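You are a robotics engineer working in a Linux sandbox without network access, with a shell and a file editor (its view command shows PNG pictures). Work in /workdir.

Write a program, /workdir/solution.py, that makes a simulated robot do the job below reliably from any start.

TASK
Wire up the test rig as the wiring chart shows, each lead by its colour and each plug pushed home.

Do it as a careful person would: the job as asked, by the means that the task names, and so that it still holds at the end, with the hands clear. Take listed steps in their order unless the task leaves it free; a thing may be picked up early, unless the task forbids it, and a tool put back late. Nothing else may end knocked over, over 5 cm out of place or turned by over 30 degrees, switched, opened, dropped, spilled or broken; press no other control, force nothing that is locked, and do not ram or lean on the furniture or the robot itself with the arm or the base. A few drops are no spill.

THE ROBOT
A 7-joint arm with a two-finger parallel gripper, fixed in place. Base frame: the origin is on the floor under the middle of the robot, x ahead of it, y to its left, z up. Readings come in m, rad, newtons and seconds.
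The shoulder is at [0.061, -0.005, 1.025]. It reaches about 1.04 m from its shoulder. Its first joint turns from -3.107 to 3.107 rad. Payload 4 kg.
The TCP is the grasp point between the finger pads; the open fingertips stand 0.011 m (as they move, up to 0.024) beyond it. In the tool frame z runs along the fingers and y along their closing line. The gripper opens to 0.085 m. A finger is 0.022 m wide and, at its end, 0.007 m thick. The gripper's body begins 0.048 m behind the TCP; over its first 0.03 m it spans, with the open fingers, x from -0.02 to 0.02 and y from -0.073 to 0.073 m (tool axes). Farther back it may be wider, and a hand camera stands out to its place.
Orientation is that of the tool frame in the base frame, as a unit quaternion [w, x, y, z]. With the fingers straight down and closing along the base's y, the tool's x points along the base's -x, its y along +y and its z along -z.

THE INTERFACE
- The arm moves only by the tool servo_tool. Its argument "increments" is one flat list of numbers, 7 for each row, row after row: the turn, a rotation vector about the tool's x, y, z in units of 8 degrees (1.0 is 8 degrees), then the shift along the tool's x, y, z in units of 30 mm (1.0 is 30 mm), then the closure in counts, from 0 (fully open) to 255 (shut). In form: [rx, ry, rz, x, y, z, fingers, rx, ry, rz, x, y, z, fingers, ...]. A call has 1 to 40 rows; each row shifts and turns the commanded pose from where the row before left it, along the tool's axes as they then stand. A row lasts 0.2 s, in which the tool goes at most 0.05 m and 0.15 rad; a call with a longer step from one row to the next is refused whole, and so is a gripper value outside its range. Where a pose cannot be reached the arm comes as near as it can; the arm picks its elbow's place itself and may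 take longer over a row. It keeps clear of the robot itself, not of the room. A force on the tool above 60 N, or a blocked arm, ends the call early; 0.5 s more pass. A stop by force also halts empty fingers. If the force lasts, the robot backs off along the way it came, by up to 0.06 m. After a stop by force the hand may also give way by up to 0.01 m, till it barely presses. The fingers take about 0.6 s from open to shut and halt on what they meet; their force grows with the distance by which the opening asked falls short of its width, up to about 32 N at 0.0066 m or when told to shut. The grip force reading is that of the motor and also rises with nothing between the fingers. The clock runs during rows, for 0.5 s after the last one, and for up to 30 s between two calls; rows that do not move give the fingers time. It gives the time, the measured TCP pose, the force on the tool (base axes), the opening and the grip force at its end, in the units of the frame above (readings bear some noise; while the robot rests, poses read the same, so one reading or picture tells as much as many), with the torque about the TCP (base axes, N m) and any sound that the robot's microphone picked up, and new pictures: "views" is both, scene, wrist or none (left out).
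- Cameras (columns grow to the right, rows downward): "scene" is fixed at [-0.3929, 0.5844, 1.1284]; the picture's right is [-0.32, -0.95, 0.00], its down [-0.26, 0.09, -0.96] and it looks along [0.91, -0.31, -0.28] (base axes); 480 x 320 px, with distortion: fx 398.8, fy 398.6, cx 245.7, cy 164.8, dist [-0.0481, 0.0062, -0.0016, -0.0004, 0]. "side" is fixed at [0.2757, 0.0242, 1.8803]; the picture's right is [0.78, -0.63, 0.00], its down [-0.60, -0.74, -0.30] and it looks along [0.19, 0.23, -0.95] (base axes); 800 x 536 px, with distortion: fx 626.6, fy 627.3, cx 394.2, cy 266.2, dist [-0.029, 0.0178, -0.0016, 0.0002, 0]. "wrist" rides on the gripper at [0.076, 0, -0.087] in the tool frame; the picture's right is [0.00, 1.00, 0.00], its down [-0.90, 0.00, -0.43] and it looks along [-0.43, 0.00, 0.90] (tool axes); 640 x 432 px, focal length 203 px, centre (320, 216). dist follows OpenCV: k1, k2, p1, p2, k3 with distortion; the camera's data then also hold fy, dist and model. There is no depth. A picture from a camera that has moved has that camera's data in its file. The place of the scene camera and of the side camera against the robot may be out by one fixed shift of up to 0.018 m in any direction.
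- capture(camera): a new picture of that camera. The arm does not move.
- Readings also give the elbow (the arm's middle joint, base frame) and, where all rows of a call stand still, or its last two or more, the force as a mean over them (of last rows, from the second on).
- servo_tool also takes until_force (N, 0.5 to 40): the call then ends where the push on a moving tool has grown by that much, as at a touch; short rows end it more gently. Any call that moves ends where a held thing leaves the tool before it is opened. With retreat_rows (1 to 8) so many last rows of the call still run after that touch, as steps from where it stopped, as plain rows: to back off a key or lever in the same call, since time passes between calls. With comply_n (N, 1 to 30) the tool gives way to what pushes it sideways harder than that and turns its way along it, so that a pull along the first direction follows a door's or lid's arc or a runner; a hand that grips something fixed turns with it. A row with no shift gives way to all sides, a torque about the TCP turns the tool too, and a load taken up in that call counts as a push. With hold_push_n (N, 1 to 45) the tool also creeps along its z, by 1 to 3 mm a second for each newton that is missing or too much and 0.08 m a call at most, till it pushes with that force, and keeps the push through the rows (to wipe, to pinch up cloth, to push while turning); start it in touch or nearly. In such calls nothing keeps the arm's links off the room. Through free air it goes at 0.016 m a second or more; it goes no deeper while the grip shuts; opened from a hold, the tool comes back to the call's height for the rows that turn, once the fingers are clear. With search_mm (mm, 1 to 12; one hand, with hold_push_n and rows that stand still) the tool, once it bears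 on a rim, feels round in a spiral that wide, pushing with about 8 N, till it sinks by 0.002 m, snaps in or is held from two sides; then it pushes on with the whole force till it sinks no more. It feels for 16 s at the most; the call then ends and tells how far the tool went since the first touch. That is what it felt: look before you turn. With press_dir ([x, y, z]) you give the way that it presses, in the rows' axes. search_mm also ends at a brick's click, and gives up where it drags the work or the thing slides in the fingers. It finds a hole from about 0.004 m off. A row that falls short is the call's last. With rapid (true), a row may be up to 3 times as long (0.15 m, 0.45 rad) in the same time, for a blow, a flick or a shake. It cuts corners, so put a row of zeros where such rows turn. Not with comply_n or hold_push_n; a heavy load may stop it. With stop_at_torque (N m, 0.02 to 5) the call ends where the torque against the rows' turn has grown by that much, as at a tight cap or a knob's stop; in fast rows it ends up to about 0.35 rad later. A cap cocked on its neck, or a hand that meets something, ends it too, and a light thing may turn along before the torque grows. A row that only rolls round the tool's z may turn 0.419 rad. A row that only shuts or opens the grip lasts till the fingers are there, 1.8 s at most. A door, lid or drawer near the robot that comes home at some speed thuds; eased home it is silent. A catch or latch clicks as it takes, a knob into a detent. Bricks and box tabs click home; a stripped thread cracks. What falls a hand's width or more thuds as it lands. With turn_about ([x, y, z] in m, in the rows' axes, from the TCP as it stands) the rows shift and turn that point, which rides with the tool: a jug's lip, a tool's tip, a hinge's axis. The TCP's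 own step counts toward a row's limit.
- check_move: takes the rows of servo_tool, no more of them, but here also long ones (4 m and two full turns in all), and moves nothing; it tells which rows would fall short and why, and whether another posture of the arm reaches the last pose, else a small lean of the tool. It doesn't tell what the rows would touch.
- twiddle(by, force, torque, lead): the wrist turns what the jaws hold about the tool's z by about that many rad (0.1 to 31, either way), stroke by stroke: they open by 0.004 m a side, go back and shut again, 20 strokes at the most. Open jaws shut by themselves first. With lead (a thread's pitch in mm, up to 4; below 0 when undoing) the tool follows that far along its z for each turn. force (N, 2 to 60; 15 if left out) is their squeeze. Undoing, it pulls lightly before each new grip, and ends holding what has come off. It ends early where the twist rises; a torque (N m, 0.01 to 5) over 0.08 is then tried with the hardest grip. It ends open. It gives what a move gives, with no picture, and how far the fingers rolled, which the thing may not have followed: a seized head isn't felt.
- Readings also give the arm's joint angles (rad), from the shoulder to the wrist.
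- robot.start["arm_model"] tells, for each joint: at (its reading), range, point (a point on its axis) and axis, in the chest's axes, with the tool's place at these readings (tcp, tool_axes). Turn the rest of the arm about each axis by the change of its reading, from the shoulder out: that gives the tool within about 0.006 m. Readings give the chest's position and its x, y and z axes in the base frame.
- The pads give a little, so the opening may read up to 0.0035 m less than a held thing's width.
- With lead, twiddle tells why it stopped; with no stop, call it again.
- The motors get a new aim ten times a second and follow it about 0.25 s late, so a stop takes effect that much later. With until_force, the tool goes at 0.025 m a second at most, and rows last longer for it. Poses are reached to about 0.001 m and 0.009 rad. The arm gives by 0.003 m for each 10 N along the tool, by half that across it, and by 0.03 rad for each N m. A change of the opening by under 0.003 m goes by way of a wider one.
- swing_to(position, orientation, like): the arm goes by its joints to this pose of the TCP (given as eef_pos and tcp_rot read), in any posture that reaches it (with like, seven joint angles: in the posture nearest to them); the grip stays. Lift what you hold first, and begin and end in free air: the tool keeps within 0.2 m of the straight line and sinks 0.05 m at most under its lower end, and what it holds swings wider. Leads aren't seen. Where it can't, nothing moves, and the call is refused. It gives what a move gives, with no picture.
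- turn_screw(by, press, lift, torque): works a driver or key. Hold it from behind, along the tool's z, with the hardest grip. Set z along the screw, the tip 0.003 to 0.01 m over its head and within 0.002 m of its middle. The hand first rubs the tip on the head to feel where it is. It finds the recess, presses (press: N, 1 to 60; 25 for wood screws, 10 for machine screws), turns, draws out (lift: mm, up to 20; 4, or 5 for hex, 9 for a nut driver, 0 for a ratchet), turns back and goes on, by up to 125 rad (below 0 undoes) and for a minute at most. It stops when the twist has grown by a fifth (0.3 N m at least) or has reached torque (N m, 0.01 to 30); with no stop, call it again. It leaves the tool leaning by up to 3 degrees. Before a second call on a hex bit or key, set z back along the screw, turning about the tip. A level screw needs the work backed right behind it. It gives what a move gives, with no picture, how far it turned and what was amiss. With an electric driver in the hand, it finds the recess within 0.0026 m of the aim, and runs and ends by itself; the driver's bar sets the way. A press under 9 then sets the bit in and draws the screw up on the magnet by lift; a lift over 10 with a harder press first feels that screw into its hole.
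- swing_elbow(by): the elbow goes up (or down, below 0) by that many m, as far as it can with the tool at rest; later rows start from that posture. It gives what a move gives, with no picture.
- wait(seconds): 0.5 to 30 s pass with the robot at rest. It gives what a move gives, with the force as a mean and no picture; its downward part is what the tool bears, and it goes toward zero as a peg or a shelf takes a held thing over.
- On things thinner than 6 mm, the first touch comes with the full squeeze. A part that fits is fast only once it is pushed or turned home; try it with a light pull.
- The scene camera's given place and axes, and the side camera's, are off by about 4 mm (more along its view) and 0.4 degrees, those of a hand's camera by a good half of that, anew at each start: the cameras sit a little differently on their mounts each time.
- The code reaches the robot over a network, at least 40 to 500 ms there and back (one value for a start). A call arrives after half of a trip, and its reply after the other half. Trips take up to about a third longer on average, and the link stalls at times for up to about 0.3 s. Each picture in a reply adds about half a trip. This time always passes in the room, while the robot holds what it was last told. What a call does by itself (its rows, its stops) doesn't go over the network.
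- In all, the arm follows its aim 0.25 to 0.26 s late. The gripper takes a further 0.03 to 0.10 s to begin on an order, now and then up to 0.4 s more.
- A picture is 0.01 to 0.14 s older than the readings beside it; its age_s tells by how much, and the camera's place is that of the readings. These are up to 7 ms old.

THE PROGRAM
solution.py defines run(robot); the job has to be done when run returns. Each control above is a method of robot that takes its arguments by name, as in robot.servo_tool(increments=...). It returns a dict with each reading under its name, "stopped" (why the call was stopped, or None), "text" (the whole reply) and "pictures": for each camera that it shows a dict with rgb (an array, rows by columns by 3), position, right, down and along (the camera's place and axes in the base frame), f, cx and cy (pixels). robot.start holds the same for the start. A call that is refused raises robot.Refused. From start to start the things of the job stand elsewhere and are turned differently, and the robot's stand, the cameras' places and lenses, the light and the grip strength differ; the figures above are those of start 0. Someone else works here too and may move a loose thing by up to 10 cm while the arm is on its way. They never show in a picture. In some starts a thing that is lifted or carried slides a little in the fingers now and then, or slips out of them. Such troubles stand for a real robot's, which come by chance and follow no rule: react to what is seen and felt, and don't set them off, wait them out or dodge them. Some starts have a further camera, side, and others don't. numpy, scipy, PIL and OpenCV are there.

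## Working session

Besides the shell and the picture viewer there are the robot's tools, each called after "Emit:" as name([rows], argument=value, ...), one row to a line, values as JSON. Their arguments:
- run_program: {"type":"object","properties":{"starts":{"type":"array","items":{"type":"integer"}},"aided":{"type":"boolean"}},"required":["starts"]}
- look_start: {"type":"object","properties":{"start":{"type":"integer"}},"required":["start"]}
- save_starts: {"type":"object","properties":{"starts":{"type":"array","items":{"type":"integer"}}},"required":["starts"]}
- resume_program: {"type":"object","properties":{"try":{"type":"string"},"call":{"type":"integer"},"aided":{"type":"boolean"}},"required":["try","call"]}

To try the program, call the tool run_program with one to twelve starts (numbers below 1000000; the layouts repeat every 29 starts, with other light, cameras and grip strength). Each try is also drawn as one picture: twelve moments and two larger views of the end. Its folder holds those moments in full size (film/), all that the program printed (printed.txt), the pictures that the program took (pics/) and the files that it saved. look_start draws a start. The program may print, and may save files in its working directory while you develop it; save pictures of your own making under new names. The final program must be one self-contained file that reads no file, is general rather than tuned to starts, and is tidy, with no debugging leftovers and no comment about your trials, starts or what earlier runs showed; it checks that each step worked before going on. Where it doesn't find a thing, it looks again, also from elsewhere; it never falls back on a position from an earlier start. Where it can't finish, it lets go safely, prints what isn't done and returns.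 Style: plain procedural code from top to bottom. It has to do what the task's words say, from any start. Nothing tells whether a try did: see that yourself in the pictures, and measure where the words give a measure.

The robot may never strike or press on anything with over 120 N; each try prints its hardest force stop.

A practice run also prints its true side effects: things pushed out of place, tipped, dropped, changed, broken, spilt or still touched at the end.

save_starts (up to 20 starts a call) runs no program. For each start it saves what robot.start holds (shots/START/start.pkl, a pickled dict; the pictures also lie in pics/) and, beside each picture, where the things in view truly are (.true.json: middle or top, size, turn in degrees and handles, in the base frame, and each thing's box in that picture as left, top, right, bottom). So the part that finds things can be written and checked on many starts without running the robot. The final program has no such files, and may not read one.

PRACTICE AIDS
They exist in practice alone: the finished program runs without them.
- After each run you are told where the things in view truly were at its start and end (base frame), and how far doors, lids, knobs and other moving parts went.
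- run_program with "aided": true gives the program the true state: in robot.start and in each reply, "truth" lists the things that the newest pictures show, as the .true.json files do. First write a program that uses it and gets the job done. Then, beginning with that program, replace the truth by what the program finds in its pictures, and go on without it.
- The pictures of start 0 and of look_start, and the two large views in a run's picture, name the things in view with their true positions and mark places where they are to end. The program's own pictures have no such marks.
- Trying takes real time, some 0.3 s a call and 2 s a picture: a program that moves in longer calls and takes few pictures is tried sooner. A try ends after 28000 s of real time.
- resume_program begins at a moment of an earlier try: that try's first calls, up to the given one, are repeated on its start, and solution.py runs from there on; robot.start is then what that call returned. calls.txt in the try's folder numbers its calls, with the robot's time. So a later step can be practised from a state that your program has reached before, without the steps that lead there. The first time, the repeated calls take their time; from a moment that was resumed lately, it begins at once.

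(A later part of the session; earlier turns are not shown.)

View /workdir/v/a.png

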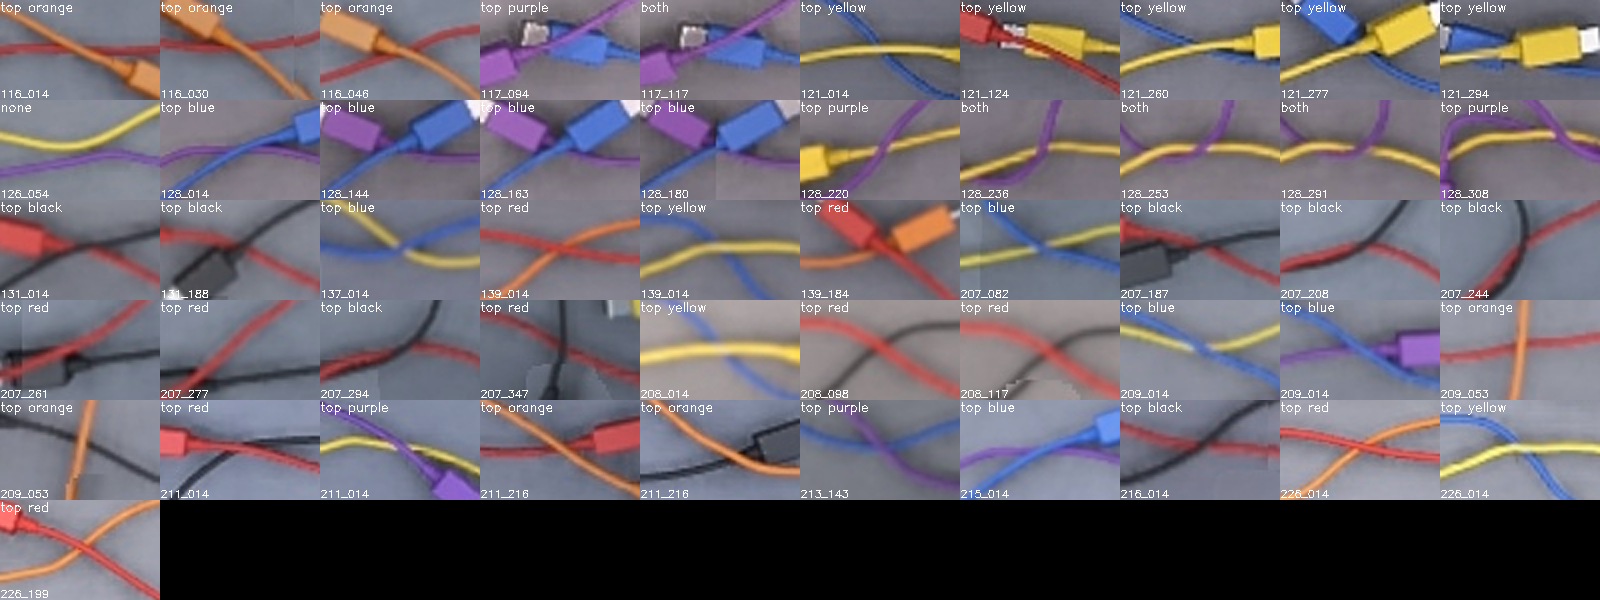

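```bash
cd /workdir; sed -n 1,420p dev/main.py
```

```text
"""Wire up the test rig as its chart shows.

The hand camera finds the rig and its twelve sockets, and from the same pictures the error of
its own mount. Each plug is then found, gripped by its sides, checked in the hand, pushed home
and tried with a light pull. Places are in the rig's frame, in metres: x along the row of
devices, y into the sockets, z up from the bench. A yaw of 0 points at the rig, +90 degrees left.
"""
import contextlib
import functools
import itertools

import cv2
import numpy as np
from scipy.optimize import least_squares
from scipy.spatial.transform import Rotation

DEG = np.pi / 180
RIGHT, AHEAD, UP = np.eye(3)

# The sockets from left to right: name and distance from the middle of the row.
SOCKETS = [("BATTERY OUT", -0.3362), ("STOP IN", -0.2542), ("STOP OUT", -0.2122),
           ("CAMERA USB", -0.1312), ("CONTROLLER POWER", -0.0492), ("CONTROLLER USB", -0.0072),
           ("CONTROLLER NET", 0.0348), ("CONTROLLER BUS", 0.0768), ("LASER NET", 0.1508),
           ("SHOULDER IN", 0.2238), ("SHOULDER OUT", 0.2658), ("ELBOW IN", 0.3418)]
# The wiring chart: each lead's left and right socket.
CHART = {"red": (0, 1), "orange": (2, 4), "black": (3, 5),
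         "yellow": (6, 8), "blue": (7, 9), "purple": (10, 11)}
LEAD_AT = {socket: colour for colour, pair in CHART.items() for socket in pair}
SOCKET_HEIGHT = 0.042
BENCH_HEIGHT = 0.74  # a first guess; the sockets give the true one

# Width and height of a plug's body, length, width and height of its metal tip.
BARREL = (0.014, 0.014, 0.010, 0.0055, 0.0055)
USB = (0.018, 0.012, 0.009, 0.012, 0.0045)
NET = (0.016, 0.014, 0.013, 0.0117, 0.008)
PLUG = {"red": BARREL, "orange": BARREL, "black": USB, "yellow": NET, "blue": NET, "purple": NET}
HALF_BODY = 0.015
CORD_LENGTH, CORD_WIDTH, CORD_STEP = 0.27, 0.0044, 0.006
LEAD_LENGTH = 0.32  # between the middles of its plugs
LOOP_DEPTH = 0.165  # how far a lead that is plugged in hangs out over the bench
# Hue range in degrees and full saturation of the leads and devices, against the bench's grey.
PAINT = {"red": (-25, 15, 0.62), "orange": (16, 43, 0.64), "yellow": (44, 80, 0.64),
         "green": (110, 180, 0.45), "blue": (195, 245, 0.55), "purple": (255, 310, 0.42)}
# The devices: left and right end, height of the case, colour.
DEVICES = [(-0.371, -0.301, 0.086, "blue"), (-0.275, -0.191, 0.080, "yellow"),
           (-0.165, -0.097, 0.104, None), (-0.070, 0.098, 0.095, None), (0.124, 0.178, 0.080, None),
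           (0.203, 0.287, 0.085, "green"), (0.313, 0.371, 0.085, "green")]
BOARD = ((-0.395, -0.012, 0.0), (0.395, 0.095, 0.014))

# The patch of bench on which leads are looked for, and the grain of maps of it.
MAP_LOW, MAP_HIGH, MAP_STEP = np.array([-0.70, -0.42]), np.array([0.70, 0.12]), 0.001
# The places on which a plug may be put down.
SPOTS = np.array(list(itertools.product(np.arange(-0.42, 0.43, 0.02), np.arange(-0.28, -0.10, 0.015))))
CARRY_HEIGHT, HOVER = 0.068, 0.03
PUSH, PULL, SNAG = 20, 2.5, 5  # newtons
TIP_OVER = 55 * DEG  # as far as the hand can roll with a plug just above the bench
SHUT = 255
ROUNDS, SHOVES = 50, 5  # at most, in all and for one lead

state = {}


class Trouble(Exception):
    """A step did not work; the caller lets go and tries anew."""


# ---------------------------------------------------------------- geometry

def wrap(angle):
    return (angle + np.pi) % (2 * np.pi) - np.pi


def length_of(vectors):
    return np.linalg.norm(vectors, axis=-1)


def turn_z(angle):
    c, s = np.cos(angle), np.sin(angle)
    return np.array([[c, -s, 0], [s, c, 0], [0, 0, 1]])


def yaw_of(direction):
    return np.arctan2(-direction[0], direction[1])


def plug_axes(yaw, pitch=0.0, roll=0.0):
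    """Columns: along the plug toward its tip, to its left, to its top."""
    return Rotation.from_euler("ZYX", [yaw + np.pi / 2, -pitch, roll]).as_matrix()


def lean(tilt):
    """Tool axes in a plug's axes: the camera on the tip's side, the hand leaning back by tilt."""
    c, s = np.cos(tilt), np.sin(tilt)
    return np.array([[c, 0, s], [0, -1, 0], [s, 0, -c]])


def corners(low, high):
    return np.array(list(itertools.product(*zip(low, high))))


def socket_place(socket):
    return np.array([state["socket_x"][socket], 0.0, SOCKET_HEIGHT])


def seated_plug(socket):
    return {"place": socket_place(socket) - AHEAD * HALF_BODY, "axes": plug_axes(0.0)}


def anchors(colour):
    """The sockets in which a lead already sits."""
    return [socket for socket in CHART[colour] if socket in state["seated"]]


def loop_depth(colour, points):
    """How deep points lie in the patch of bench that a lead's loop takes up; below zero outside it."""
    left, right = state["socket_x"][list(CHART[colour])]
    x = (points[..., 0] - (left + right) / 2) / ((right - left) / 2 + 0.025)
    return 1 - (x ** 4 + (points[..., 1] / LOOP_DEPTH) ** 4) ** 0.25


def depth_in_loops(points):
    """The greatest depth of any of these points in the loop of any finished lead."""
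    return max((loop_depth(colour, points).max(initial=-1) for colour in CHART if len(anchors(colour)) == 2), default=-1)


def finger_reach(opening):
    """The angle of the finger links, and how far the fingertips stand beyond the TCP."""
    angles = np.linspace(0.82, 0, 30)
    halves = 0.0425 + 0.037 * (np.cos(angles) - 1) - 0.044 * np.sin(angles)
    angle = np.interp(opening / 2, halves, angles)
    return angle, 0.0103 + 0.037 * np.sin(angle) + 0.044 * (np.cos(angle) - 1)


def hand_parts(opening):
    """The hand as blocks of eight corners in the tool frame; the first two are the fingertips."""
    angle, tip = finger_reach(opening)
    half = opening / 2
    knee_y = 0.0306 + 0.0315 * np.cos(angle) + 0.0038 * np.sin(angle)
    knee_z = -0.0835 + 0.0315 * np.sin(angle) - 0.0038 * np.cos(angle)
    # Half width, then the span in y and the z of the near and of the far end.
    links = [(0.011, (half, half + 0.0075, tip), (half, half + 0.013, tip - 0.038)),
             (0.0135, (half, half + 0.030, tip - 0.040), (half, half + 0.032, tip - 0.056)),
             (0.0135, (half + 0.018, half + 0.033, tip - 0.048), (knee_y - 0.014, knee_y + 0.007, knee_z)),
             (0.0195, (half, half + 0.015, tip - 0.039), (0.005, 0.024, -0.080))]
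    parts = [np.array([(x, side * y, end[2]) for x in (-width, width) for end in ends for y in end[:2]])
             for width, *ends in links for side in (-1, 1)]
    return parts + [corners((-0.020, -0.036, -0.095), (0.020, 0.036, -0.050)),
                    corners((-0.036, -0.036, -0.300), (0.036, 0.036, -0.090)),
                    corners((-0.057, -0.020, -0.115), (-0.030, 0.020, -0.075)),
                    corners((0.062, -0.022, -0.115), (0.100, 0.022, -0.078)),
                    corners((0.030, -0.047, -0.165), (0.090, 0.047, -0.135))]


@functools.cache
def hand_points(opening):
    """Points all over the hand, in the tool frame."""
    shares = np.array([[1, 0], [0.67, 0.33], [0.33, 0.67], [0, 1]])
    weights = np.einsum("ai,bj,ck->abcijk", shares, shares, shares).reshape(-1, 8)
    return np.vstack([weights @ part for part in hand_parts(opening)])


def rig_blocks():
    """The board, the devices with what stands on them and the seated plugs, as low and high corners."""
    blocks = [BOARD, ((-0.372, 0.025, 0.0), (0.372, 0.09, 0.118))]
    blocks += [((left, 0.0, 0.0), (right, 0.08, height)) for left, right, height, _ in DEVICES]
    for socket in state["seated"]:
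        x = state["socket_x"][socket]
        blocks.append(((x - 0.009, -0.045, SOCKET_HEIGHT - 0.008), (x + 0.009, 0.0, SOCKET_HEIGHT + 0.008)))
    return np.array(blocks)


def rig_clearance(points):
    blocks = rig_blocks()
    points = points[(points[:, 1] > -0.075) & (points[:, 2] < 0.15)][:, None]
    return np.maximum(blocks[:, 0] - points, points - blocks[:, 1]).max(-1).min(initial=0.03)


def within_reach(place, axes, yaw):
    """Whether the arm, elbow up, takes this pose with room to spare in its joints."""
    wrist = place - 0.3095 * axes[:, 2] - state["shoulder"]
    span = np.linalg.norm(wrist)
    if not 0.26 < span < 0.715 or np.hypot(*wrist[:2]) < 0.12:
        return False
    along = (span ** 2 + 0.42 ** 2 - 0.314 ** 2) / (2 * span)
    raised = UP - wrist * wrist[2] / span ** 2
    elbow = wrist * along / span + raised / np.linalg.norm(raised) * np.sqrt(0.42 ** 2 - along ** 2)
    bend = np.arccos(np.clip((wrist - elbow) @ axes[:, 2] / 0.314, -1, 1))
    return bend < 1.9 and abs(yaw - yaw_of(wrist)) < 160 * DEG


def fits(pose, opening, margin):
    """Whether the arm reaches a pose with the hand this far clear of the rig and the forearm off the bench."""
    place, axes, _ = pose
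    wrist_height = place[2] - 0.3095 * axes[2, 2]
    return wrist_height > 0.14 and within_reach(*pose) and rig_clearance(place + hand_points(opening) @ axes.T) > margin


# ---------------------------------------------------------------- cameras

def set_rig(pose):
    """Take a new pose of the rig in the base frame: x, y, height of the bench, yaw."""
    state["rig"] = np.array(pose, float)
    state["shoulder"] = turn_z(-pose[3]) @ (state["base_shoulder"] - pose[:3])


def view_of(picture, rig=None, mount=None):
    """A picture with its camera's place and axes (right, down, along) in the rig's frame."""
    rig = state["rig"] if rig is None else rig
    axes = np.stack([picture["right"], picture["down"], picture["along"]], 1)
    place = np.asarray(picture["position"], float)
    if "tool" in picture:
        mount = state["mount"] if mount is None else mount
        place = place + axes @ mount[:3]
        axes = axes @ Rotation.from_rotvec(mount[3:]).as_matrix()
    to_rig = turn_z(-rig[3])
    return {**picture, "place": to_rig @ (place - rig[:3]), "axes": to_rig @ axes}


def project(view, points):
    """Pixels of points; those behind the camera land outside the picture."""
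    local = (np.asarray(points) - view["place"]) @ view["axes"]
    depth = np.maximum(local[..., 2], 1e-3)
    x, y = local[..., 0] / depth, local[..., 1] / depth
    if view.get("dist") is not None:
        square = np.minimum(x * x + y * y, 1.5)
        gain = 1 + view["dist"][0] * square + view["dist"][1] * square ** 2
        x, y = x * gain, y * gain
    return np.stack([view["cx"] + view["f"] * x, view["cy"] + view.get("fy", view["f"]) * y], -1)


def sample(image, pixels, how=cv2.INTER_LINEAR):
    """The image's values at a two-dimensional array of pixels; zero outside it."""
    pixels = np.clip(pixels, -9, 9999).astype(np.float32)
    return cv2.remap(image, pixels[..., 0], pixels[..., 1], how)


def plane(origin, across, down, size, step):
    columns, rows = np.meshgrid(np.arange(size[0]) * step, np.arange(size[1]) * step)
    return origin + columns[..., None] * across + rows[..., None] * down


def disc(radius):
    return cv2.getStructuringElement(cv2.MORPH_ELLIPSE, (2 * radius + 1,) * 2)


def silhouette(view, solids, grow=0):
    """The mask of the pixels that these convex solids cover."""
    mask = np.zeros(view["rgb"].shape[:2], np.uint8)
    for solid in solids:
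        pixels = np.clip(project(view, solid), -20000, 20000).astype(np.float32)
        cv2.fillConvexPoly(mask, np.round(cv2.convexHull(pixels) * 4).astype(np.int32), 1, shift=2)
    return cv2.dilate(mask, disc(grow)) > 0


def hand_mask(view, grow=4):
    place, axes = tool_pose(view["tool"])
    return silhouette(view, [place + part @ axes.T for part in hand_parts(view["tool"]["opening"])[:9]], grow)


def rig_mask(view):
    """The pixels that show the rig or what stands behind it."""
    solids = [corners(*block) for block in rig_blocks()[:2 + len(DEVICES)]]
    solids += [solid for socket in state["seated"] for solid in plug_solids(LEAD_AT[socket], seated_plug(socket))[:1]]
    return silhouette(view, solids + [corners((-0.7, 0.13, 0.0), (0.7, 0.3, 0.01))], 1)


def paint_share(colours, name):
    """For each pixel, the share from 0 to 1 that has this paint; grey is (1, 1, 1)."""
    low, high, full = PAINT[name]
    red, green, blue = np.moveaxis(colours, -1, 0)
    hue = np.arctan2(np.sqrt(3) * (green - blue), 2 * red - green - blue) / DEG
    off = np.abs((hue - (low + high) / 2 + 180) % 360 - 180) - (high - low) / 2
    top = colours.max(-1)
    saturation = (top - colours.min(-1)) / (top + 0.05)
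    return (np.clip(0.5 - off / 3, 0, 1) * np.clip((saturation / full - 0.15) / 0.7, 0, 1)).astype(np.float32)


def read_bench(picture):
    """A view with the share of each lead's colour in its pixels, and the mask of what it hides."""
    view = view_of(picture)
    rgb = view["rgb"].astype(np.float32)
    view["hand"] = hand_mask(view)
    view["hidden"] = view["hand"] | rig_mask(view)
    bench = silhouette(view, [corners((-0.5, -0.27, 0.0), (0.5, -0.03, 0.0))]) & ~view["hidden"]
    if bench.sum() > 3000:
        state["grey"] = np.median(rgb[bench], 0)
    colours = rgb / state["grey"]
    view["share"] = {name: paint_share(colours, name) for name in CHART if name in PAINT}
    painted = np.max(list(view["share"].values()), 0)
    value = colours.mean(-1)
    filled = np.where(view["hidden"] | (painted > 0.3) | (value < 0.55), 1.0, value)
    small = np.clip(filled[::3, ::3] * 100, 0, 255).astype(np.uint8)
    light = cv2.resize(cv2.medianBlur(small, 27), value.shape[::-1]).astype(np.float32) / 100
    view["value"] = value / light
    view["share"]["black"] = np.clip((0.84 - view["value"]) / 0.16, 0, 1) * np.clip(1 - 2 * painted, 0, 1)
    return view


# ---------------------------------------------------------------- moving the arm

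def base_pose(reply):
    w, x, y, z = reply["tcp_rot"]
    return np.array(reply["eef_pos"]), Rotation.from_quat([x, y, z, w]).as_matrix()


def tool_pose(reply=None):
    place, axes = base_pose(reply or state["reply"])
    to_rig = turn_z(-state["rig"][3])
    return to_rig @ (place - state["rig"][:3]), to_rig @ axes


def tool_force():
    return turn_z(-state["rig"][3]) @ np.array(state["reply"].get("mean force", state["reply"]["wrist_force"]))


def grip_for(opening):
    return float(np.clip(round(SHUT * (1 - opening / 0.085)), 0, SHUT))


def present_pose():
    """A pose is the tool's place, its axes and the yaw of its camera's side, which is not wrapped."""
    place, axes = tool_pose()
    return place, axes, state["yaw"] + wrap(yaw_of(np.cross(UP, axes[:, 1])) - state["yaw"])


def poses_along(goals, stride, twist):
    """Poses in short steps from the present one through the goals."""
    poses = [present_pose()]
    for goal, goal_axes, goal_yaw in goals:
        place, axes, yaw = poses[-1]
        swing = goal_yaw - yaw
        rest = Rotation.from_matrix(axes.T @ turn_z(-swing) @ goal_axes).as_rotvec()
        count = int(np.ceil(max(np.linalg.norm(goal - place) / stride,
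                                (abs(swing) + np.linalg.norm(rest)) / twist, 1e-6)))
        poses += [(place + (goal - place) * share,
                   turn_z(swing * share) @ axes @ Rotation.from_rotvec(rest * share).as_matrix(),
                   yaw + swing * share) for share in np.arange(1, count + 1) / count]
    return poses


def route(goal):
    """Goals that lead to this one, straight if the arm's reach allows, else turning first, last or higher up."""
    start = present_pose()
    ways = [[goal], [(goal[0], *start[1:]), goal], [(start[0], *goal[1:]), goal]]
    ways += [[shifted(pose, UP * rise) for pose in [start] + way] + [goal] for rise in (0.05, 0.11) for way in ways]
    return min(ways, key=lambda way: sum(not within_reach(*pose) for pose in poses_along(way, 0.03, 0.2)))


def servo(rows, **options):
    increments = [float(number) for row in rows for number in (*row, state["grip"])]
    state["reply"] = state["robot"].servo_tool(increments=increments, **options)
    return state["reply"]


def still(count):
    return [[0.0] * 6] * count


def move(*goals, stride=0.04, twist=0.14, rest=0, views=None, until_force=None):
    """Go through the goals; raises Trouble where the arm is stopped unasked."""
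    poses = poses_along(goals, stride, twist)
    rows = [[*Rotation.from_matrix(axes.T @ next_axes).as_rotvec() / (8 * DEG), *axes.T @ (next_place - place) / 0.03]
            for (place, axes, _), (next_place, next_axes, _) in zip(poses, poses[1:])] + still(rest)
    for first in range(0, len(rows), 40):
        options = {"until_force": until_force, "views": views if first + 40 >= len(rows) else None}
        reply = servo(rows[first:first + 40], **{name: value for name, value in options.items() if value})
        if reply["stopped"]:
            break
    place, axes = tool_pose()
    state["yaw"] = min(poses, key=lambda pose: np.linalg.norm(pose[0] - place) + np.abs(pose[1] - axes).max())[2]
    if reply["stopped"] and not until_force:
        raise Trouble(reply["stopped"])
    return reply


def settle(pose, within=0.0007):
    """Correct the arm's place until it stands at the pose."""
    for _ in range(3):
        place, axes = tool_pose()
        if np.linalg.norm(place - pose[0]) < within and np.abs(axes - pose[1]).max() < 0.008:
            return
        move(pose, rest=1)
    if np.linalg.norm(tool_pose()[0] - pose[0]) > 0.004:
        raise Trouble("the arm does not reach its place")


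def shifted(pose, shift):
    return pose[0] + shift, pose[1], pose[2]


def set_grip(grip, rest=2, **options):
    state["grip"] = grip
    return servo(still(rest), **options)


def newest_picture():
    """The hand camera's picture, placed by the tool's readings so that an offset in them cancels."""
    reply = state["reply"]
    place, axes = base_pose(reply)
    tool = {name: reply[name] for name in ("eef_pos", "tcp_rot", "opening")}
    return {**reply["pictures"]["wrist"], "position": place + axes @ state["camera"], "tool": tool}


def look_from(*poses, rest=2):
    move(*poses, rest=rest, views="wrist")
    return newest_picture()


def camera_pose(place, yaw, tilt):
    """The pose of the tool that puts the hand camera at this place."""
    axes = plug_axes(yaw) @ lean(tilt)
    return np.array(place) - axes @ state["camera"], axes, yaw


def swing_home():
    """Bring the arm over the bench, elbow up and all its joints in mid range."""
    place, axes, yaw = camera_pose((0.0, -0.12, 0.42), 0.0, 15 * DEG)
    swing(place, axes)
    return place, axes, yaw
```

```bash
cd /workdir; sed -n 420,860p dev/main.py
```

```text
def swing(place, axes):
    """Go by the joints to a pose that faces the rig, in the posture with the elbow straight up."""
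    to_base = turn_z(state["rig"][3])
    position = to_base @ place + state["rig"][:3]
    x, y, z, w = Rotation.from_matrix(to_base @ axes).as_quat()
    bearing = float(np.arctan2(position[1], position[0] - state["base_shoulder"][0]))
    roll = float(wrap(state["rig"][3] + np.pi / 2 - bearing))
    state["reply"] = state["robot"].swing_to(position=position.tolist(), orientation=[w, x, y, z],
                                             like=[bearing, 0.2, 0.0, 1.9, 0.0, 0.9, roll])
    state["yaw"] = 0.0


# ---------------------------------------------------------------- finding the rig

def device_shares(view):
    colours = view["rgb"].astype(np.float32)
    bright = colours[colours.min(-1) > 70]
    colours = colours / (np.median(bright, 0) if len(bright) else 128)
    return {name: (paint_share(colours, name) > 0.7).astype(np.float32) for name in ("blue", "yellow", "green")}


def guess_rig(pictures):
    """The rough pose of the rig: where the blue, the yellow and the two green cases stand in a row."""
    step, low = 0.005, np.array([-0.3, -1.0, BENCH_HEIGHT + 0.065])
    grid = plane(low, RIGHT, AHEAD, (300, 400), step)
    views = [view_of(picture, np.zeros(4)) for picture in pictures]
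    shares = [device_shares(view) for view in views]
    seen = {name: cv2.GaussianBlur(sum(sample(share[name], project(view, grid))
                                       for view, share in zip(views, shares)), (0, 0), 4) for name in shares[0]}
    best = (0.0, None)
    for yaw in np.arange(-190, 10, 1.5) * DEG:
        score = 0
        for left, right, _, name in DEVICES:
            if name:
                x, y, _ = turn_z(yaw) @ ((left + right) / 2, 0.025, 0) / step
                score = score + np.sqrt(cv2.warpAffine(seen[name], np.array([[1, 0, -x], [0, 1, -y]]), (300, 400)))
        if score.max() > best[0]:
            x, y, _ = grid.reshape(-1, 3)[score.argmax()]
            best = (score.max(), np.array([x, y, BENCH_HEIGHT, yaw]))
    return best


def match_cases(picture):
    """Slide and turn the rig till its coloured cases match their colours; gives how well they do."""
    shares = device_shares(view_of(picture))

    def overlap(rig):
        view, total = view_of(picture, rig), 0.0
        for name, share in shares.items():
            cases = [device[:3] for device in DEVICES if device[3] == name]
            depth = 0.025 if name == "green" else 0.062
            tops = silhouette(view, [corners((left, 0, top), (right, depth, top)) for left, right, top in cases])
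            solids = [corners((left, 0, 0.012), (right, 0.066, top)) for left, right, top in cases]
            around = silhouette(view, solids, 8) & ~silhouette(view, solids)
            total += (share[tops].sum() - share[around].sum()) / max(tops.sum(), 200)
        return total / len(shares)

    rig = state["rig"]
    best = overlap(rig)
    for step in (0.03, 0.015, 0.008, 0.004, 0.002):
        for _ in range(6):
            tries = [rig + np.array([x, y, 0, 2.5 * yaw]) * step
                     for x, y, yaw in itertools.product((-1, 0, 1), repeat=3)]
            scores = [overlap(pose) for pose in tries]
            if max(scores) <= best:
                break
            best, rig = max(scores), tries[int(np.argmax(scores))]
    set_rig(rig)
    return best


def find_socket(view, socket, reach):
    """The pixel of a socket's dark hole in its pale rim, within reach of where it is expected."""
    step, plug = 0.00025, PLUG[LEAD_AT[socket]]
    half = (np.array(plug[3:]) + 0.001) / 2
    x, z = np.meshgrid(*(np.arange(-count, count + 1) * step for count in ((half + 0.0035) / step).astype(int)))
    outside = np.hypot(x, z) - half[0] if plug is BARREL else np.maximum(abs(x) - half[0], abs(z) - half[1])
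    hole = 1 / (1 + np.exp(outside / 0.0003))
    rim = 1 / (1 + np.exp((outside - 0.001) / 0.0003)) - hole
    hole = (hole - hole.mean()) / np.linalg.norm(hole - hole.mean())
    rim = rim - rim.mean() - hole * (hole * rim).sum()
    rim /= np.linalg.norm(rim)

    margin = int(reach / step)
    size = np.array(hole.shape[::-1]) + 2 * margin
    origin = socket_place(socket) + (UP * (size[1] - 1) - RIGHT * (size[0] - 1)) * step / 2
    face = sample(view["rgb"], project(view, plane(origin, RIGHT, -UP, size, step)), cv2.INTER_CUBIC)
    face = face.astype(np.float32).mean(-1)
    face -= face.mean()

    def match(image, pattern):
        return cv2.matchTemplate(image, pattern.astype(np.float32), cv2.TM_CCORR)

    ones = np.ones_like(hole)
    spread = match(face * face, ones) - match(face, ones) ** 2 / ones.size + 4 * ones.size
    score = (np.minimum(match(face, hole), 0) ** 2 + np.maximum(match(face, rim), 0) ** 2) / spread
    row, column = np.unravel_index(score.argmax(), score.shape)
    if score.max() < 0.55 or min(row, column) == 0 or max(row, column) == 2 * margin:
        return None
    down, right = [(before - after) / 2 / (before + after - 2 * peak) for before, peak, after
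                   in (score[row - 1:row + 2, column], score[row, column - 1:column + 2])]
    return project(view, socket_place(socket) + (RIGHT * (column + right - margin) - UP * (row + down - margin)) * step)


def fit_rig(pictures, reach):
    """Fit the rig's pose, the sockets' places and the camera's mount; gives the sockets that agree."""
    sightings = []
    for index, picture in enumerate(pictures):
        view = view_of(picture)
        shown = (~hand_mask(view, 12)).astype(np.float32)
        shown[:15], shown[-15:], shown[:, :15], shown[:, -15:] = 0, 0, 0, 0
        for socket in range(len(SOCKETS)):
            pixels = project(view, socket_place(socket) + np.array([0 * UP, RIGHT, UP]) * 0.001)
            if sample(shown, pixels[None]).min() > 0.5 and np.linalg.svd(pixels[1:] - pixels[0])[1][1] > 0.4:
                pixel = find_socket(view, socket, reach)
                if pixel is not None:
                    sightings.append((index, socket, pixel))
    if len(sightings) < 15:
        return []
    nominal = np.array([x for _, x in SOCKETS])

    def misses(guess):
        views = [view_of(picture, guess[:4], guess[4:10]) for picture in pictures]
        found = [project(views[index], (nominal[socket] + guess[10 + socket], 0, SOCKET_HEIGHT)) - pixel
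                 for index, socket, pixel in sightings]
        return np.concatenate([*found, guess[4:7] * 100, guess[7:10] * 60, guess[10:] * 400])

    fit = least_squares(misses, np.r_[state["rig"], state["mount"], np.zeros(len(SOCKETS))],
                        loss="cauchy", f_scale=0.3 + reach * 100, x_scale=0.001)
    set_rig(fit.x[:4])
    state["mount"], state["socket_x"] = fit.x[4:10], nominal + fit.x[10:]
    errors = np.linalg.norm(fit.fun[:2 * len(sightings)].reshape(-1, 2), axis=1)
    return [socket for (_, socket, _), error in zip(sightings, errors) if error < 1.2]


def survey_rig():
    """Find the rig, first roughly from afar, then by its sockets from many sides."""
    robot = state["robot"]
    pictures = list(robot.start["pictures"].values())
    for bearing in (0.0, 0.7, -0.7, None):
        score, rig = guess_rig(pictures)
        if score > 2:
            set_rig(rig)
            home = swing_home()
            pictures.append(look_from(home))
            if match_cases(pictures[-1]) > 0.35:
                break
        if bearing is None:
            raise Trouble("the rig was not found")
        set_rig((0.55 * np.cos(bearing), 0.55 * np.sin(bearing), BENCH_HEIGHT, bearing - np.pi / 2))
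        pictures = [look_from(swing_home()), robot.capture(camera="scene")["pictures"]["scene"]]

    faces = []
    for back in (0.115, 0.135, 0.10):
        for x, yaw, tilt in ((-0.13, 75, 15), (-0.22, 45, 25), (-0.30, 0, 40), (-0.27, -55, 25), (-0.12, -85, 15),
                             (0.04, -85, 15), (0.20, -55, 30), (0.29, 0, 45), (0.27, 45, 25), (0.14, 80, 10)):
            for lean_by in (tilt, tilt - 12, tilt + 12, tilt - 24):
                pose = (np.array([x, -back, 0.085]), plug_axes(yaw * DEG) @ lean(lean_by * DEG), yaw * DEG)
                if within_reach(*pose):
                    faces.append(look_from(pose, rest=3))
                    break
        fit_rig(faces, 0.010)
        fit_rig(faces, 0.004)
        agreed = fit_rig(faces, 0.002)
        if len(agreed) >= 22 and len(set(agreed)) >= 11:
            return
    raise Trouble("the sockets were not found")


# ---------------------------------------------------------------- finding plugs

@functools.cache
def map_grid(height):
    size = np.round((MAP_HIGH - MAP_LOW) / MAP_STEP).astype(int)
    return plane(np.r_[MAP_LOW, height], RIGHT, AHEAD, size, MAP_STEP).astype(np.float32)


def bench_map(views, layer, height):
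    """Layers of the views as maps of the bench, each part taken from the nearest view that shows it."""
    grid = map_grid(height)
    layers, nearest = {}, np.full(grid.shape[:2], np.inf)
    for view in views:
        pixels = project(view, grid)
        distance = np.linalg.norm(grid - view["place"].astype(np.float32), axis=-1)
        better = (sample((~view["hidden"]).astype(np.float32), pixels) > 0.99) & (distance < nearest)
        nearest[better] = distance[better]
        for name, image in layer(view).items():
            layers[name] = np.where(better, sample(image.astype(np.float32), pixels), layers.get(name, np.float32(0)))
    return layers, np.isfinite(nearest)


def on_map(image, points):
    """The values of a map of the bench at an array of points."""
    pixels = (points[..., :2] - MAP_LOW) / MAP_STEP
    return sample(image, pixels.reshape(-1, pixels.shape[-2], 2)).reshape(points.shape[:-1])


def spot_plugs(share):
    """Likely plugs in a map of one colour, best first: a block with a cord at one end only."""
    blurred = cv2.GaussianBlur(share, (0, 0), 4.5)
    peaks = np.argwhere((blurred > 0.6) & (blurred >= cv2.dilate(blurred, np.ones((21, 21)))) & (
        cv2.blur(share, (45, 45)) < 0.6))
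    zones = [(1.0, [(x, y) for x in range(-12, 13, 4) for y in (-5, 0, 5)]),
             (0.5, [(x, 0) for x in range(-33, -17, 3)]),
             (-0.7, [(x, y) for x in range(-12, 13, 6) for y in (-16, 16)]),
             (-0.5, [(x, y) for x in (22, 26, 30, 34) for y in (-4, 0, 4)]),
             (-0.5, [(x, y) for x in (-23, -28) for y in (-9, 9)])]
    pattern = np.array([(x, y, 0) for _, zone in zones for x, y in zone]) / 1000
    weights = np.array([weight / len(zone) for weight, zone in zones for _ in zone])
    yaws = np.arange(-180, 180, 5) * DEG
    turned = np.array([pattern @ plug_axes(yaw).T for yaw in yaws])
    shifts = np.array(list(itertools.product(range(-8, 9, 2), range(-8, 9, 2), [0]))) / 1000
    soft, found = cv2.GaussianBlur(share, (0, 0), 1.2), []
    for row, column in peaks[np.argsort(-blurred[tuple(peaks.T)])][:40]:
        places = np.r_[MAP_LOW + np.array([column, row]) * MAP_STEP, 0.007] + shifts
        scores = on_map(soft, places[:, None, None] + turned) @ weights
        place, yaw = np.unravel_index(scores.argmax(), scores.shape)
        found.append({"place": places[place], "axes": plug_axes(yaws[yaw]), "score": scores.max()})
    kept = []
    for plug in sorted(found, key=lambda plug: -plug["score"]):
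        if plug["score"] > 0.7 and all(np.linalg.norm(plug["place"] - other["place"]) > 0.016 for other in kept):
            kept.append(plug)
    return kept


def outline_distance(view, solid, pixels):
    """How far pixels lie outside the outline of a convex solid; below zero inside it."""
    points = project(view, solid)
    hull = points[cv2.convexHull(points.astype(np.float32), returnPoints=False).ravel()]
    edges = np.roll(hull, -1, 0) - hull
    x, y = pixels[:, :1] - hull[:, 0], pixels[:, 1:] - hull[:, 1]
    along = np.clip((x * edges[:, 0] + y * edges[:, 1]) / ((edges ** 2).sum(1) + 1e-9), 0, 1)
    distance = np.hypot(x - along * edges[:, 0], y - along * edges[:, 1]).min(1)
    return np.where((edges[:, 0] * y - edges[:, 1] * x >= 0).all(1), -distance, distance)


def plug_solids(colour, plug, inset=0.0):
    """A plug's body (less an inset all round), boot and tip."""
    width, height, tip, tip_width, tip_height = PLUG[colour]
    half = np.array([HALF_BODY, width / 2, height / 2]) - inset
    boot = np.array([(x, radius * np.cos(angle), radius * np.sin(angle)) for angle in np.arange(8) * np.pi / 4
                     for x, radius in ((-HALF_BODY, 0.0038), (-HALF_BODY - 0.010, 0.0026))])
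    metal = corners((HALF_BODY, -tip_width / 2, -tip_height / 2), (HALF_BODY + tip, tip_width / 2, tip_height / 2))
    return [plug["place"] + solid @ plug["axes"].T for solid in (corners(-half, half), boot, metal)]


def black_share(values, inside):
    """Tell a black plug from its shadow by the levels inside and around its outline."""
    if min(inside.sum(), (~inside).sum()) < 20:
        return np.zeros_like(values)
    around = np.percentile(values[~inside], 40)
    plug = min(np.percentile(values[inside], 60), 0.8 * around)
    return np.clip(0.5 + 1.5 * ((plug + around) / 2 - values) / (around - plug + 1), 0, 1)


def fit_plug(views, colour, plug, slack, ignore="hidden"):
    """Fit a plug's outline to its colour in the views.

    slack is how far it may be off along and about its own axes (mm and degrees). The result's
    misfit is the share of its outline's area that disagrees with the pictures.
    """
    def moved(guess):
        return {"place": plug["place"] + plug["axes"] @ guess[:3] / 1000,
                "axes": plug["axes"] @ Rotation.from_rotvec(guess[3:6] * DEG).as_matrix()}

    def drawn(view, pixels, guess, blur):
        body, boot, metal = plug_solids(colour, moved(guess), 0.0017)
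        scale = view["f"] / max((plug["place"] - view["place"]) @ view["axes"][:, 2], 0.02)
        outside = np.minimum(outline_distance(view, body, pixels) - 0.0017 * scale,
                             outline_distance(view, boot, pixels))
        if (view["place"] - plug["place"]) @ plug["axes"][:, 0] > HALF_BODY:
            outside = np.maximum(outside, -outline_distance(view, metal, pixels))
        return 0.5 - 0.5 * np.tanh((outside - guess[6]) / blur)

    def misses(guess, patches, blur):
        return np.concatenate([2 * (drawn(view, pixels, guess, blur) - seen) for view, pixels, seen in patches]
                              + [guess / np.r_[slack, 0.15]])

    guess = np.zeros(7)
    for grow, blur in ((7, 1.6), (4, 0.9)):
        patches = []
        for view in views:
            others = np.max([share for name, share in view["share"].items() if name not in (colour, "black")], 0)
            mask = silhouette(view, plug_solids(colour, moved(guess))[:1], grow) & ~view[ignore] & (others < 0.4)
            pixels = np.argwhere(mask)[:, ::-1].astype(float)
            seen = view["share"][colour][mask]
            if colour == "black" and len(pixels):
                seen = black_share(view["rgb"][mask].mean(-1), drawn(view, pixels, guess, 0.9) > 0.5)
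            patches.append((view, pixels, seen))
        guess = least_squares(misses, guess, args=(patches, blur), loss="soft_l1", diff_step=None,
                              max_nfev=12, x_scale=np.r_[np.minimum(slack, 3), 0.2]).x
    models = np.concatenate([drawn(view, pixels, guess, 0.9) for view, pixels, _ in patches])
    seen = np.concatenate([seen for _, _, seen in patches])
    misfit = (np.abs(models - seen) > 0.6).sum() / models.sum() if models.sum() > 60 else 1.0
    return {**moved(guess), "misfit": misfit, "shift": guess[:6]}


def cord_ridge(share):
    return np.clip((cv2.GaussianBlur(share, (0, 0), 1.3) - cv2.GaussianBlur(share, (0, 0), 5)) / 0.25, 0, 1)


def trace_cord(ridge, start, yaw, length=CORD_LENGTH):
    """Follow a cord over a map; each row of the result is x, y, yaw and how well it shows there."""
    paths, turns = np.array([[[start[0], start[1], yaw, 1.0]]]), np.arange(-3, 4) * 8 * DEG
    for _ in range(int(length / CORD_STEP)):
        yaws = (paths[:, -1, 2:3] + turns).ravel()
        paths = np.repeat(paths, len(turns), 0)
        places = paths[:, -1, :2] + CORD_STEP * np.c_[-np.sin(yaws), np.cos(yaws)]
        paths = np.concatenate([paths, np.c_[places, yaws, on_map(ridge, places)][:, None]], 1)
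        paths = paths[np.argsort((np.diff(paths[..., 2]) ** 2).sum(1) - paths[..., 3].sum(1))]
        _, distinct = np.unique(np.round(paths[:, -1, :3] / (0.002, 0.002, 0.25)), axis=0, return_index=True)
        paths = paths[np.sort(distinct)[:70]]
    return paths[0]


def paleness(plug, cord, brightness):
    """How much too pale a supposed black plug and its cord are; shadows are paler than the real thing."""
    body = plug["place"] + plane(np.array([-0.024, -0.01, 0]), RIGHT, AHEAD, (20, 11), 0.002) @ plug["axes"].T
    return (4 * max(np.percentile(on_map(brightness, body), 15) - 0.5, 0)
            + 3 * max(np.median(on_map(cv2.erode(brightness, disc(1)), cord[:20])) - 0.52, 0))


def loose_plugs(colour, share, brightness):
    """The plugs of a lead that lie on the bench, each with the course of its cord."""
    ridge, layers, plugs = cord_ridge(share), [share], []
    if colour == "black":  # tried at several levels, for its shadow swells it and its gloss hollows it
        layers = [share * np.clip((level - brightness) / 0.12, 0, 1) for level in (1.0, 0.7, 0.58)]
        layers = [np.maximum(layer, 0.8 * cv2.morphologyEx(layer, cv2.MORPH_CLOSE, disc(6))) for layer in layers]
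    for plug in [plug for layer in layers for plug in spot_plugs(layer)[:8]]:
        along = plug["axes"][:, 0]
        cord = trace_cord(ridge, plug["place"] - along * 0.025, yaw_of(-along))
        beyond = trace_cord(ridge, plug["place"] + along * 0.022, yaw_of(along), 0.05)
        merit = plug["score"] + cord[:30, 3].mean() - 0.6 * max(beyond[1:, 3].mean() - 0.4, 0)
        merit -= 0.15 * sum(length_of(plug["place"] - place) < 0.012 for place in state["doubted"])
        if colour == "black":
            merit -= 0.15 + paleness(plug, cord, brightness) + 5 * max(abs(plug["place"][0]) - 0.53, 0)
        plugs.append({**plug, "colour": colour, "cord": cord, "merit": merit})
    ends = [seated_plug(socket) for socket in anchors(colour)]
    for plug in sorted(plugs, key=lambda plug: -plug["merit"]):
        spans = [length_of(plug["place"] - end["place"]) for end in ends]
        if plug["merit"] > 1.55 and all(0.02 < span < LEAD_LENGTH + 0.03 for span in spans):
            ends.append(plug)
    return ends[len(anchors(colour)):2]


def too_broad(share):
    """The parts of a map that belong to things much broader than a plug."""
    filled = cv2.morphologyEx((share > 0.4).astype(np.uint8), cv2.MORPH_CLOSE, disc(6))
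    return cv2.dilate(cv2.morphologyEx(filled, cv2.MORPH_OPEN, disc(20)), disc(10)) > 0


def cord_from_socket(socket, views, share):
    """What shows of a cord that leaves a seated plug, given from its loose end on."""
    boot = seated_plug(socket)["place"] - AHEAD * 0.025
    camera = min((view["place"] for view in views), key=lambda place: abs(place[0] - boot[0]))
    cord = trace_cord(cord_ridge(share), camera + (boot - camera) * camera[2] / (camera[2] - boot[2]), np.pi)
    return cord[:np.argmax(np.cumsum(cord[:, 3] - 0.5)) + 1][::-1] + (0, 0, np.pi, 0)


def course_of(plug):
    """Points from a plug's front along its cord."""
    body = plug["place"] + np.arange(0.011, -0.02, -CORD_STEP)[:, None] * plug["axes"][:, 0]
    return np.vstack([body[:, :2], plug["cord"][:, :2]])


def hidden_by(course, share, other_share):
    """The points of a course at which another lead's colour takes up most of its width."""
    ways = np.diff(course, axis=0)[:, None]
    steps = course[:-1, None] + ways * np.linspace(0, 1, 6)[:, None]
    across = (ways / length_of(ways)[..., None])[..., ::-1] * (1, -1)
    widths = sum(on_map(share, steps + across * offset) for offset in np.linspace(-0.006, 0.006, 13))
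    full = np.where(np.arange(len(widths))[:, None] < 4, 18, np.median(widths))  # the body comes first
    return steps[(widths < 0.45 * full) & (on_map(cv2.dilate(other_share, disc(3)), steps) > 0.6)]


def near(points, others, within):
    """For each point, whether one of the others is that near."""
    return (np.linalg.norm(points[:, None] - others, axis=-1) < within).any(1)


def read_leads(views):
    """The unfinished leads: their loose plugs, the points that they cover and the leads that lie on them."""
    maps, shown = bench_map(views, lambda view: {**view["share"], "value": view["value"]}, 0.008)
    shares = {colour: maps[colour] * ~too_broad(maps[colour]) for colour in CHART}
    leads = {}
    for colour in CHART:
        if len(anchors(colour)) < 2:
            plugs = loose_plugs(colour, shares[colour], maps["value"] + ~shown)
            points = [course_of(plug)[np.r_[np.ones(6), plug["cord"][:, 3]] > 0.4] for plug in plugs]
            leads[colour] = {"plugs": plugs, "share": shares[colour], "under": {},
                             "points": np.vstack([np.empty((0, 2))] + points)}
    for colour, other in itertools.permutations(CHART, 2):
        for plug in leads[colour]["plugs"] if colour in leads else []:
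            gaps = hidden_by(course_of(plug), shares[colour], shares[other])
            if other in leads:
                gaps = gaps[near(gaps, leads[other]["points"], 0.007)]
            else:
                gaps = gaps[(loop_depth(other, gaps) > -0.15) & (colour != "black")]
            if len(gaps):
                leads[colour]["under"][other] = gaps
    # Black looks broken at any crossing, so there the coloured lead decides.
    for colour in leads:
        if "black" in leads[colour]["under"] and "black" in leads:
            leads["black"]["under"].pop(colour, None)
    return leads


def survey_bench(wander):
    """Look down on the bench, from places that vary by wander; gives the views."""
    shift = state["dice"].uniform(-1, 1, 3) * (0.05, 0.03, 0.03) * wander
    places = [np.array([x, -0.155, 0.31]) + shift for x in (-0.27, 0.0, 0.27)]
    if tool_pose()[0][0] > 0:
        places.reverse()
    views = []
    for place in places:
        poses = [camera_pose(place * (narrow, 1, 1), 0.0, 8 * DEG) for narrow in (1.0, 0.85, 0.7, 0.5)]
        pose = next((pose for pose in poses if within_reach(*pose)), poses[-1])
        views.append(read_bench(look_from(*route(pose))))
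    if abs(state["reply"]["joint angles"][2]) > 0.5:
        with contextlib.suppress(state["robot"].Refused):
            swing(*pose[:2])
    return views


def clutter_maps(views, colour, plug):
    """Maps of what lies in the fingers' way: the other cords, and bulky things but for this plug."""
    def layer(view):
        own = silhouette(view, plug_solids(colour, plug), 3) if plug else np.zeros_like(view["hand"])
        painted = {name: view["share"][name] > 0.5 for name in CHART if name != "black"}
        near_paint = cv2.dilate(np.max(list(painted.values()), 0).astype(np.uint8), disc(2)) > 0
        leads = {**painted, "black": (view["value"] < 0.6) & ~near_paint}
        others = np.max([mask for name, mask in leads.items() if name != colour], 0)
        return {"others": others, "all": others | (leads[colour] & ~own)}

    maps, _ = bench_map(views, layer, 0.004)
    floor = cv2.dilate(cv2.morphologyEx(maps["all"], cv2.MORPH_OPEN, disc(16)), disc(2))
    bulky = cv2.morphologyEx(maps["all"], cv2.MORPH_OPEN, disc(5))
    cords = cv2.morphologyEx(maps["others"], cv2.MORPH_OPEN, np.ones((3, 3)))  # drops slivers of shadow
    return {"cords": cords * (1 - floor), "bulky": bulky * (1 - floor)}
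```

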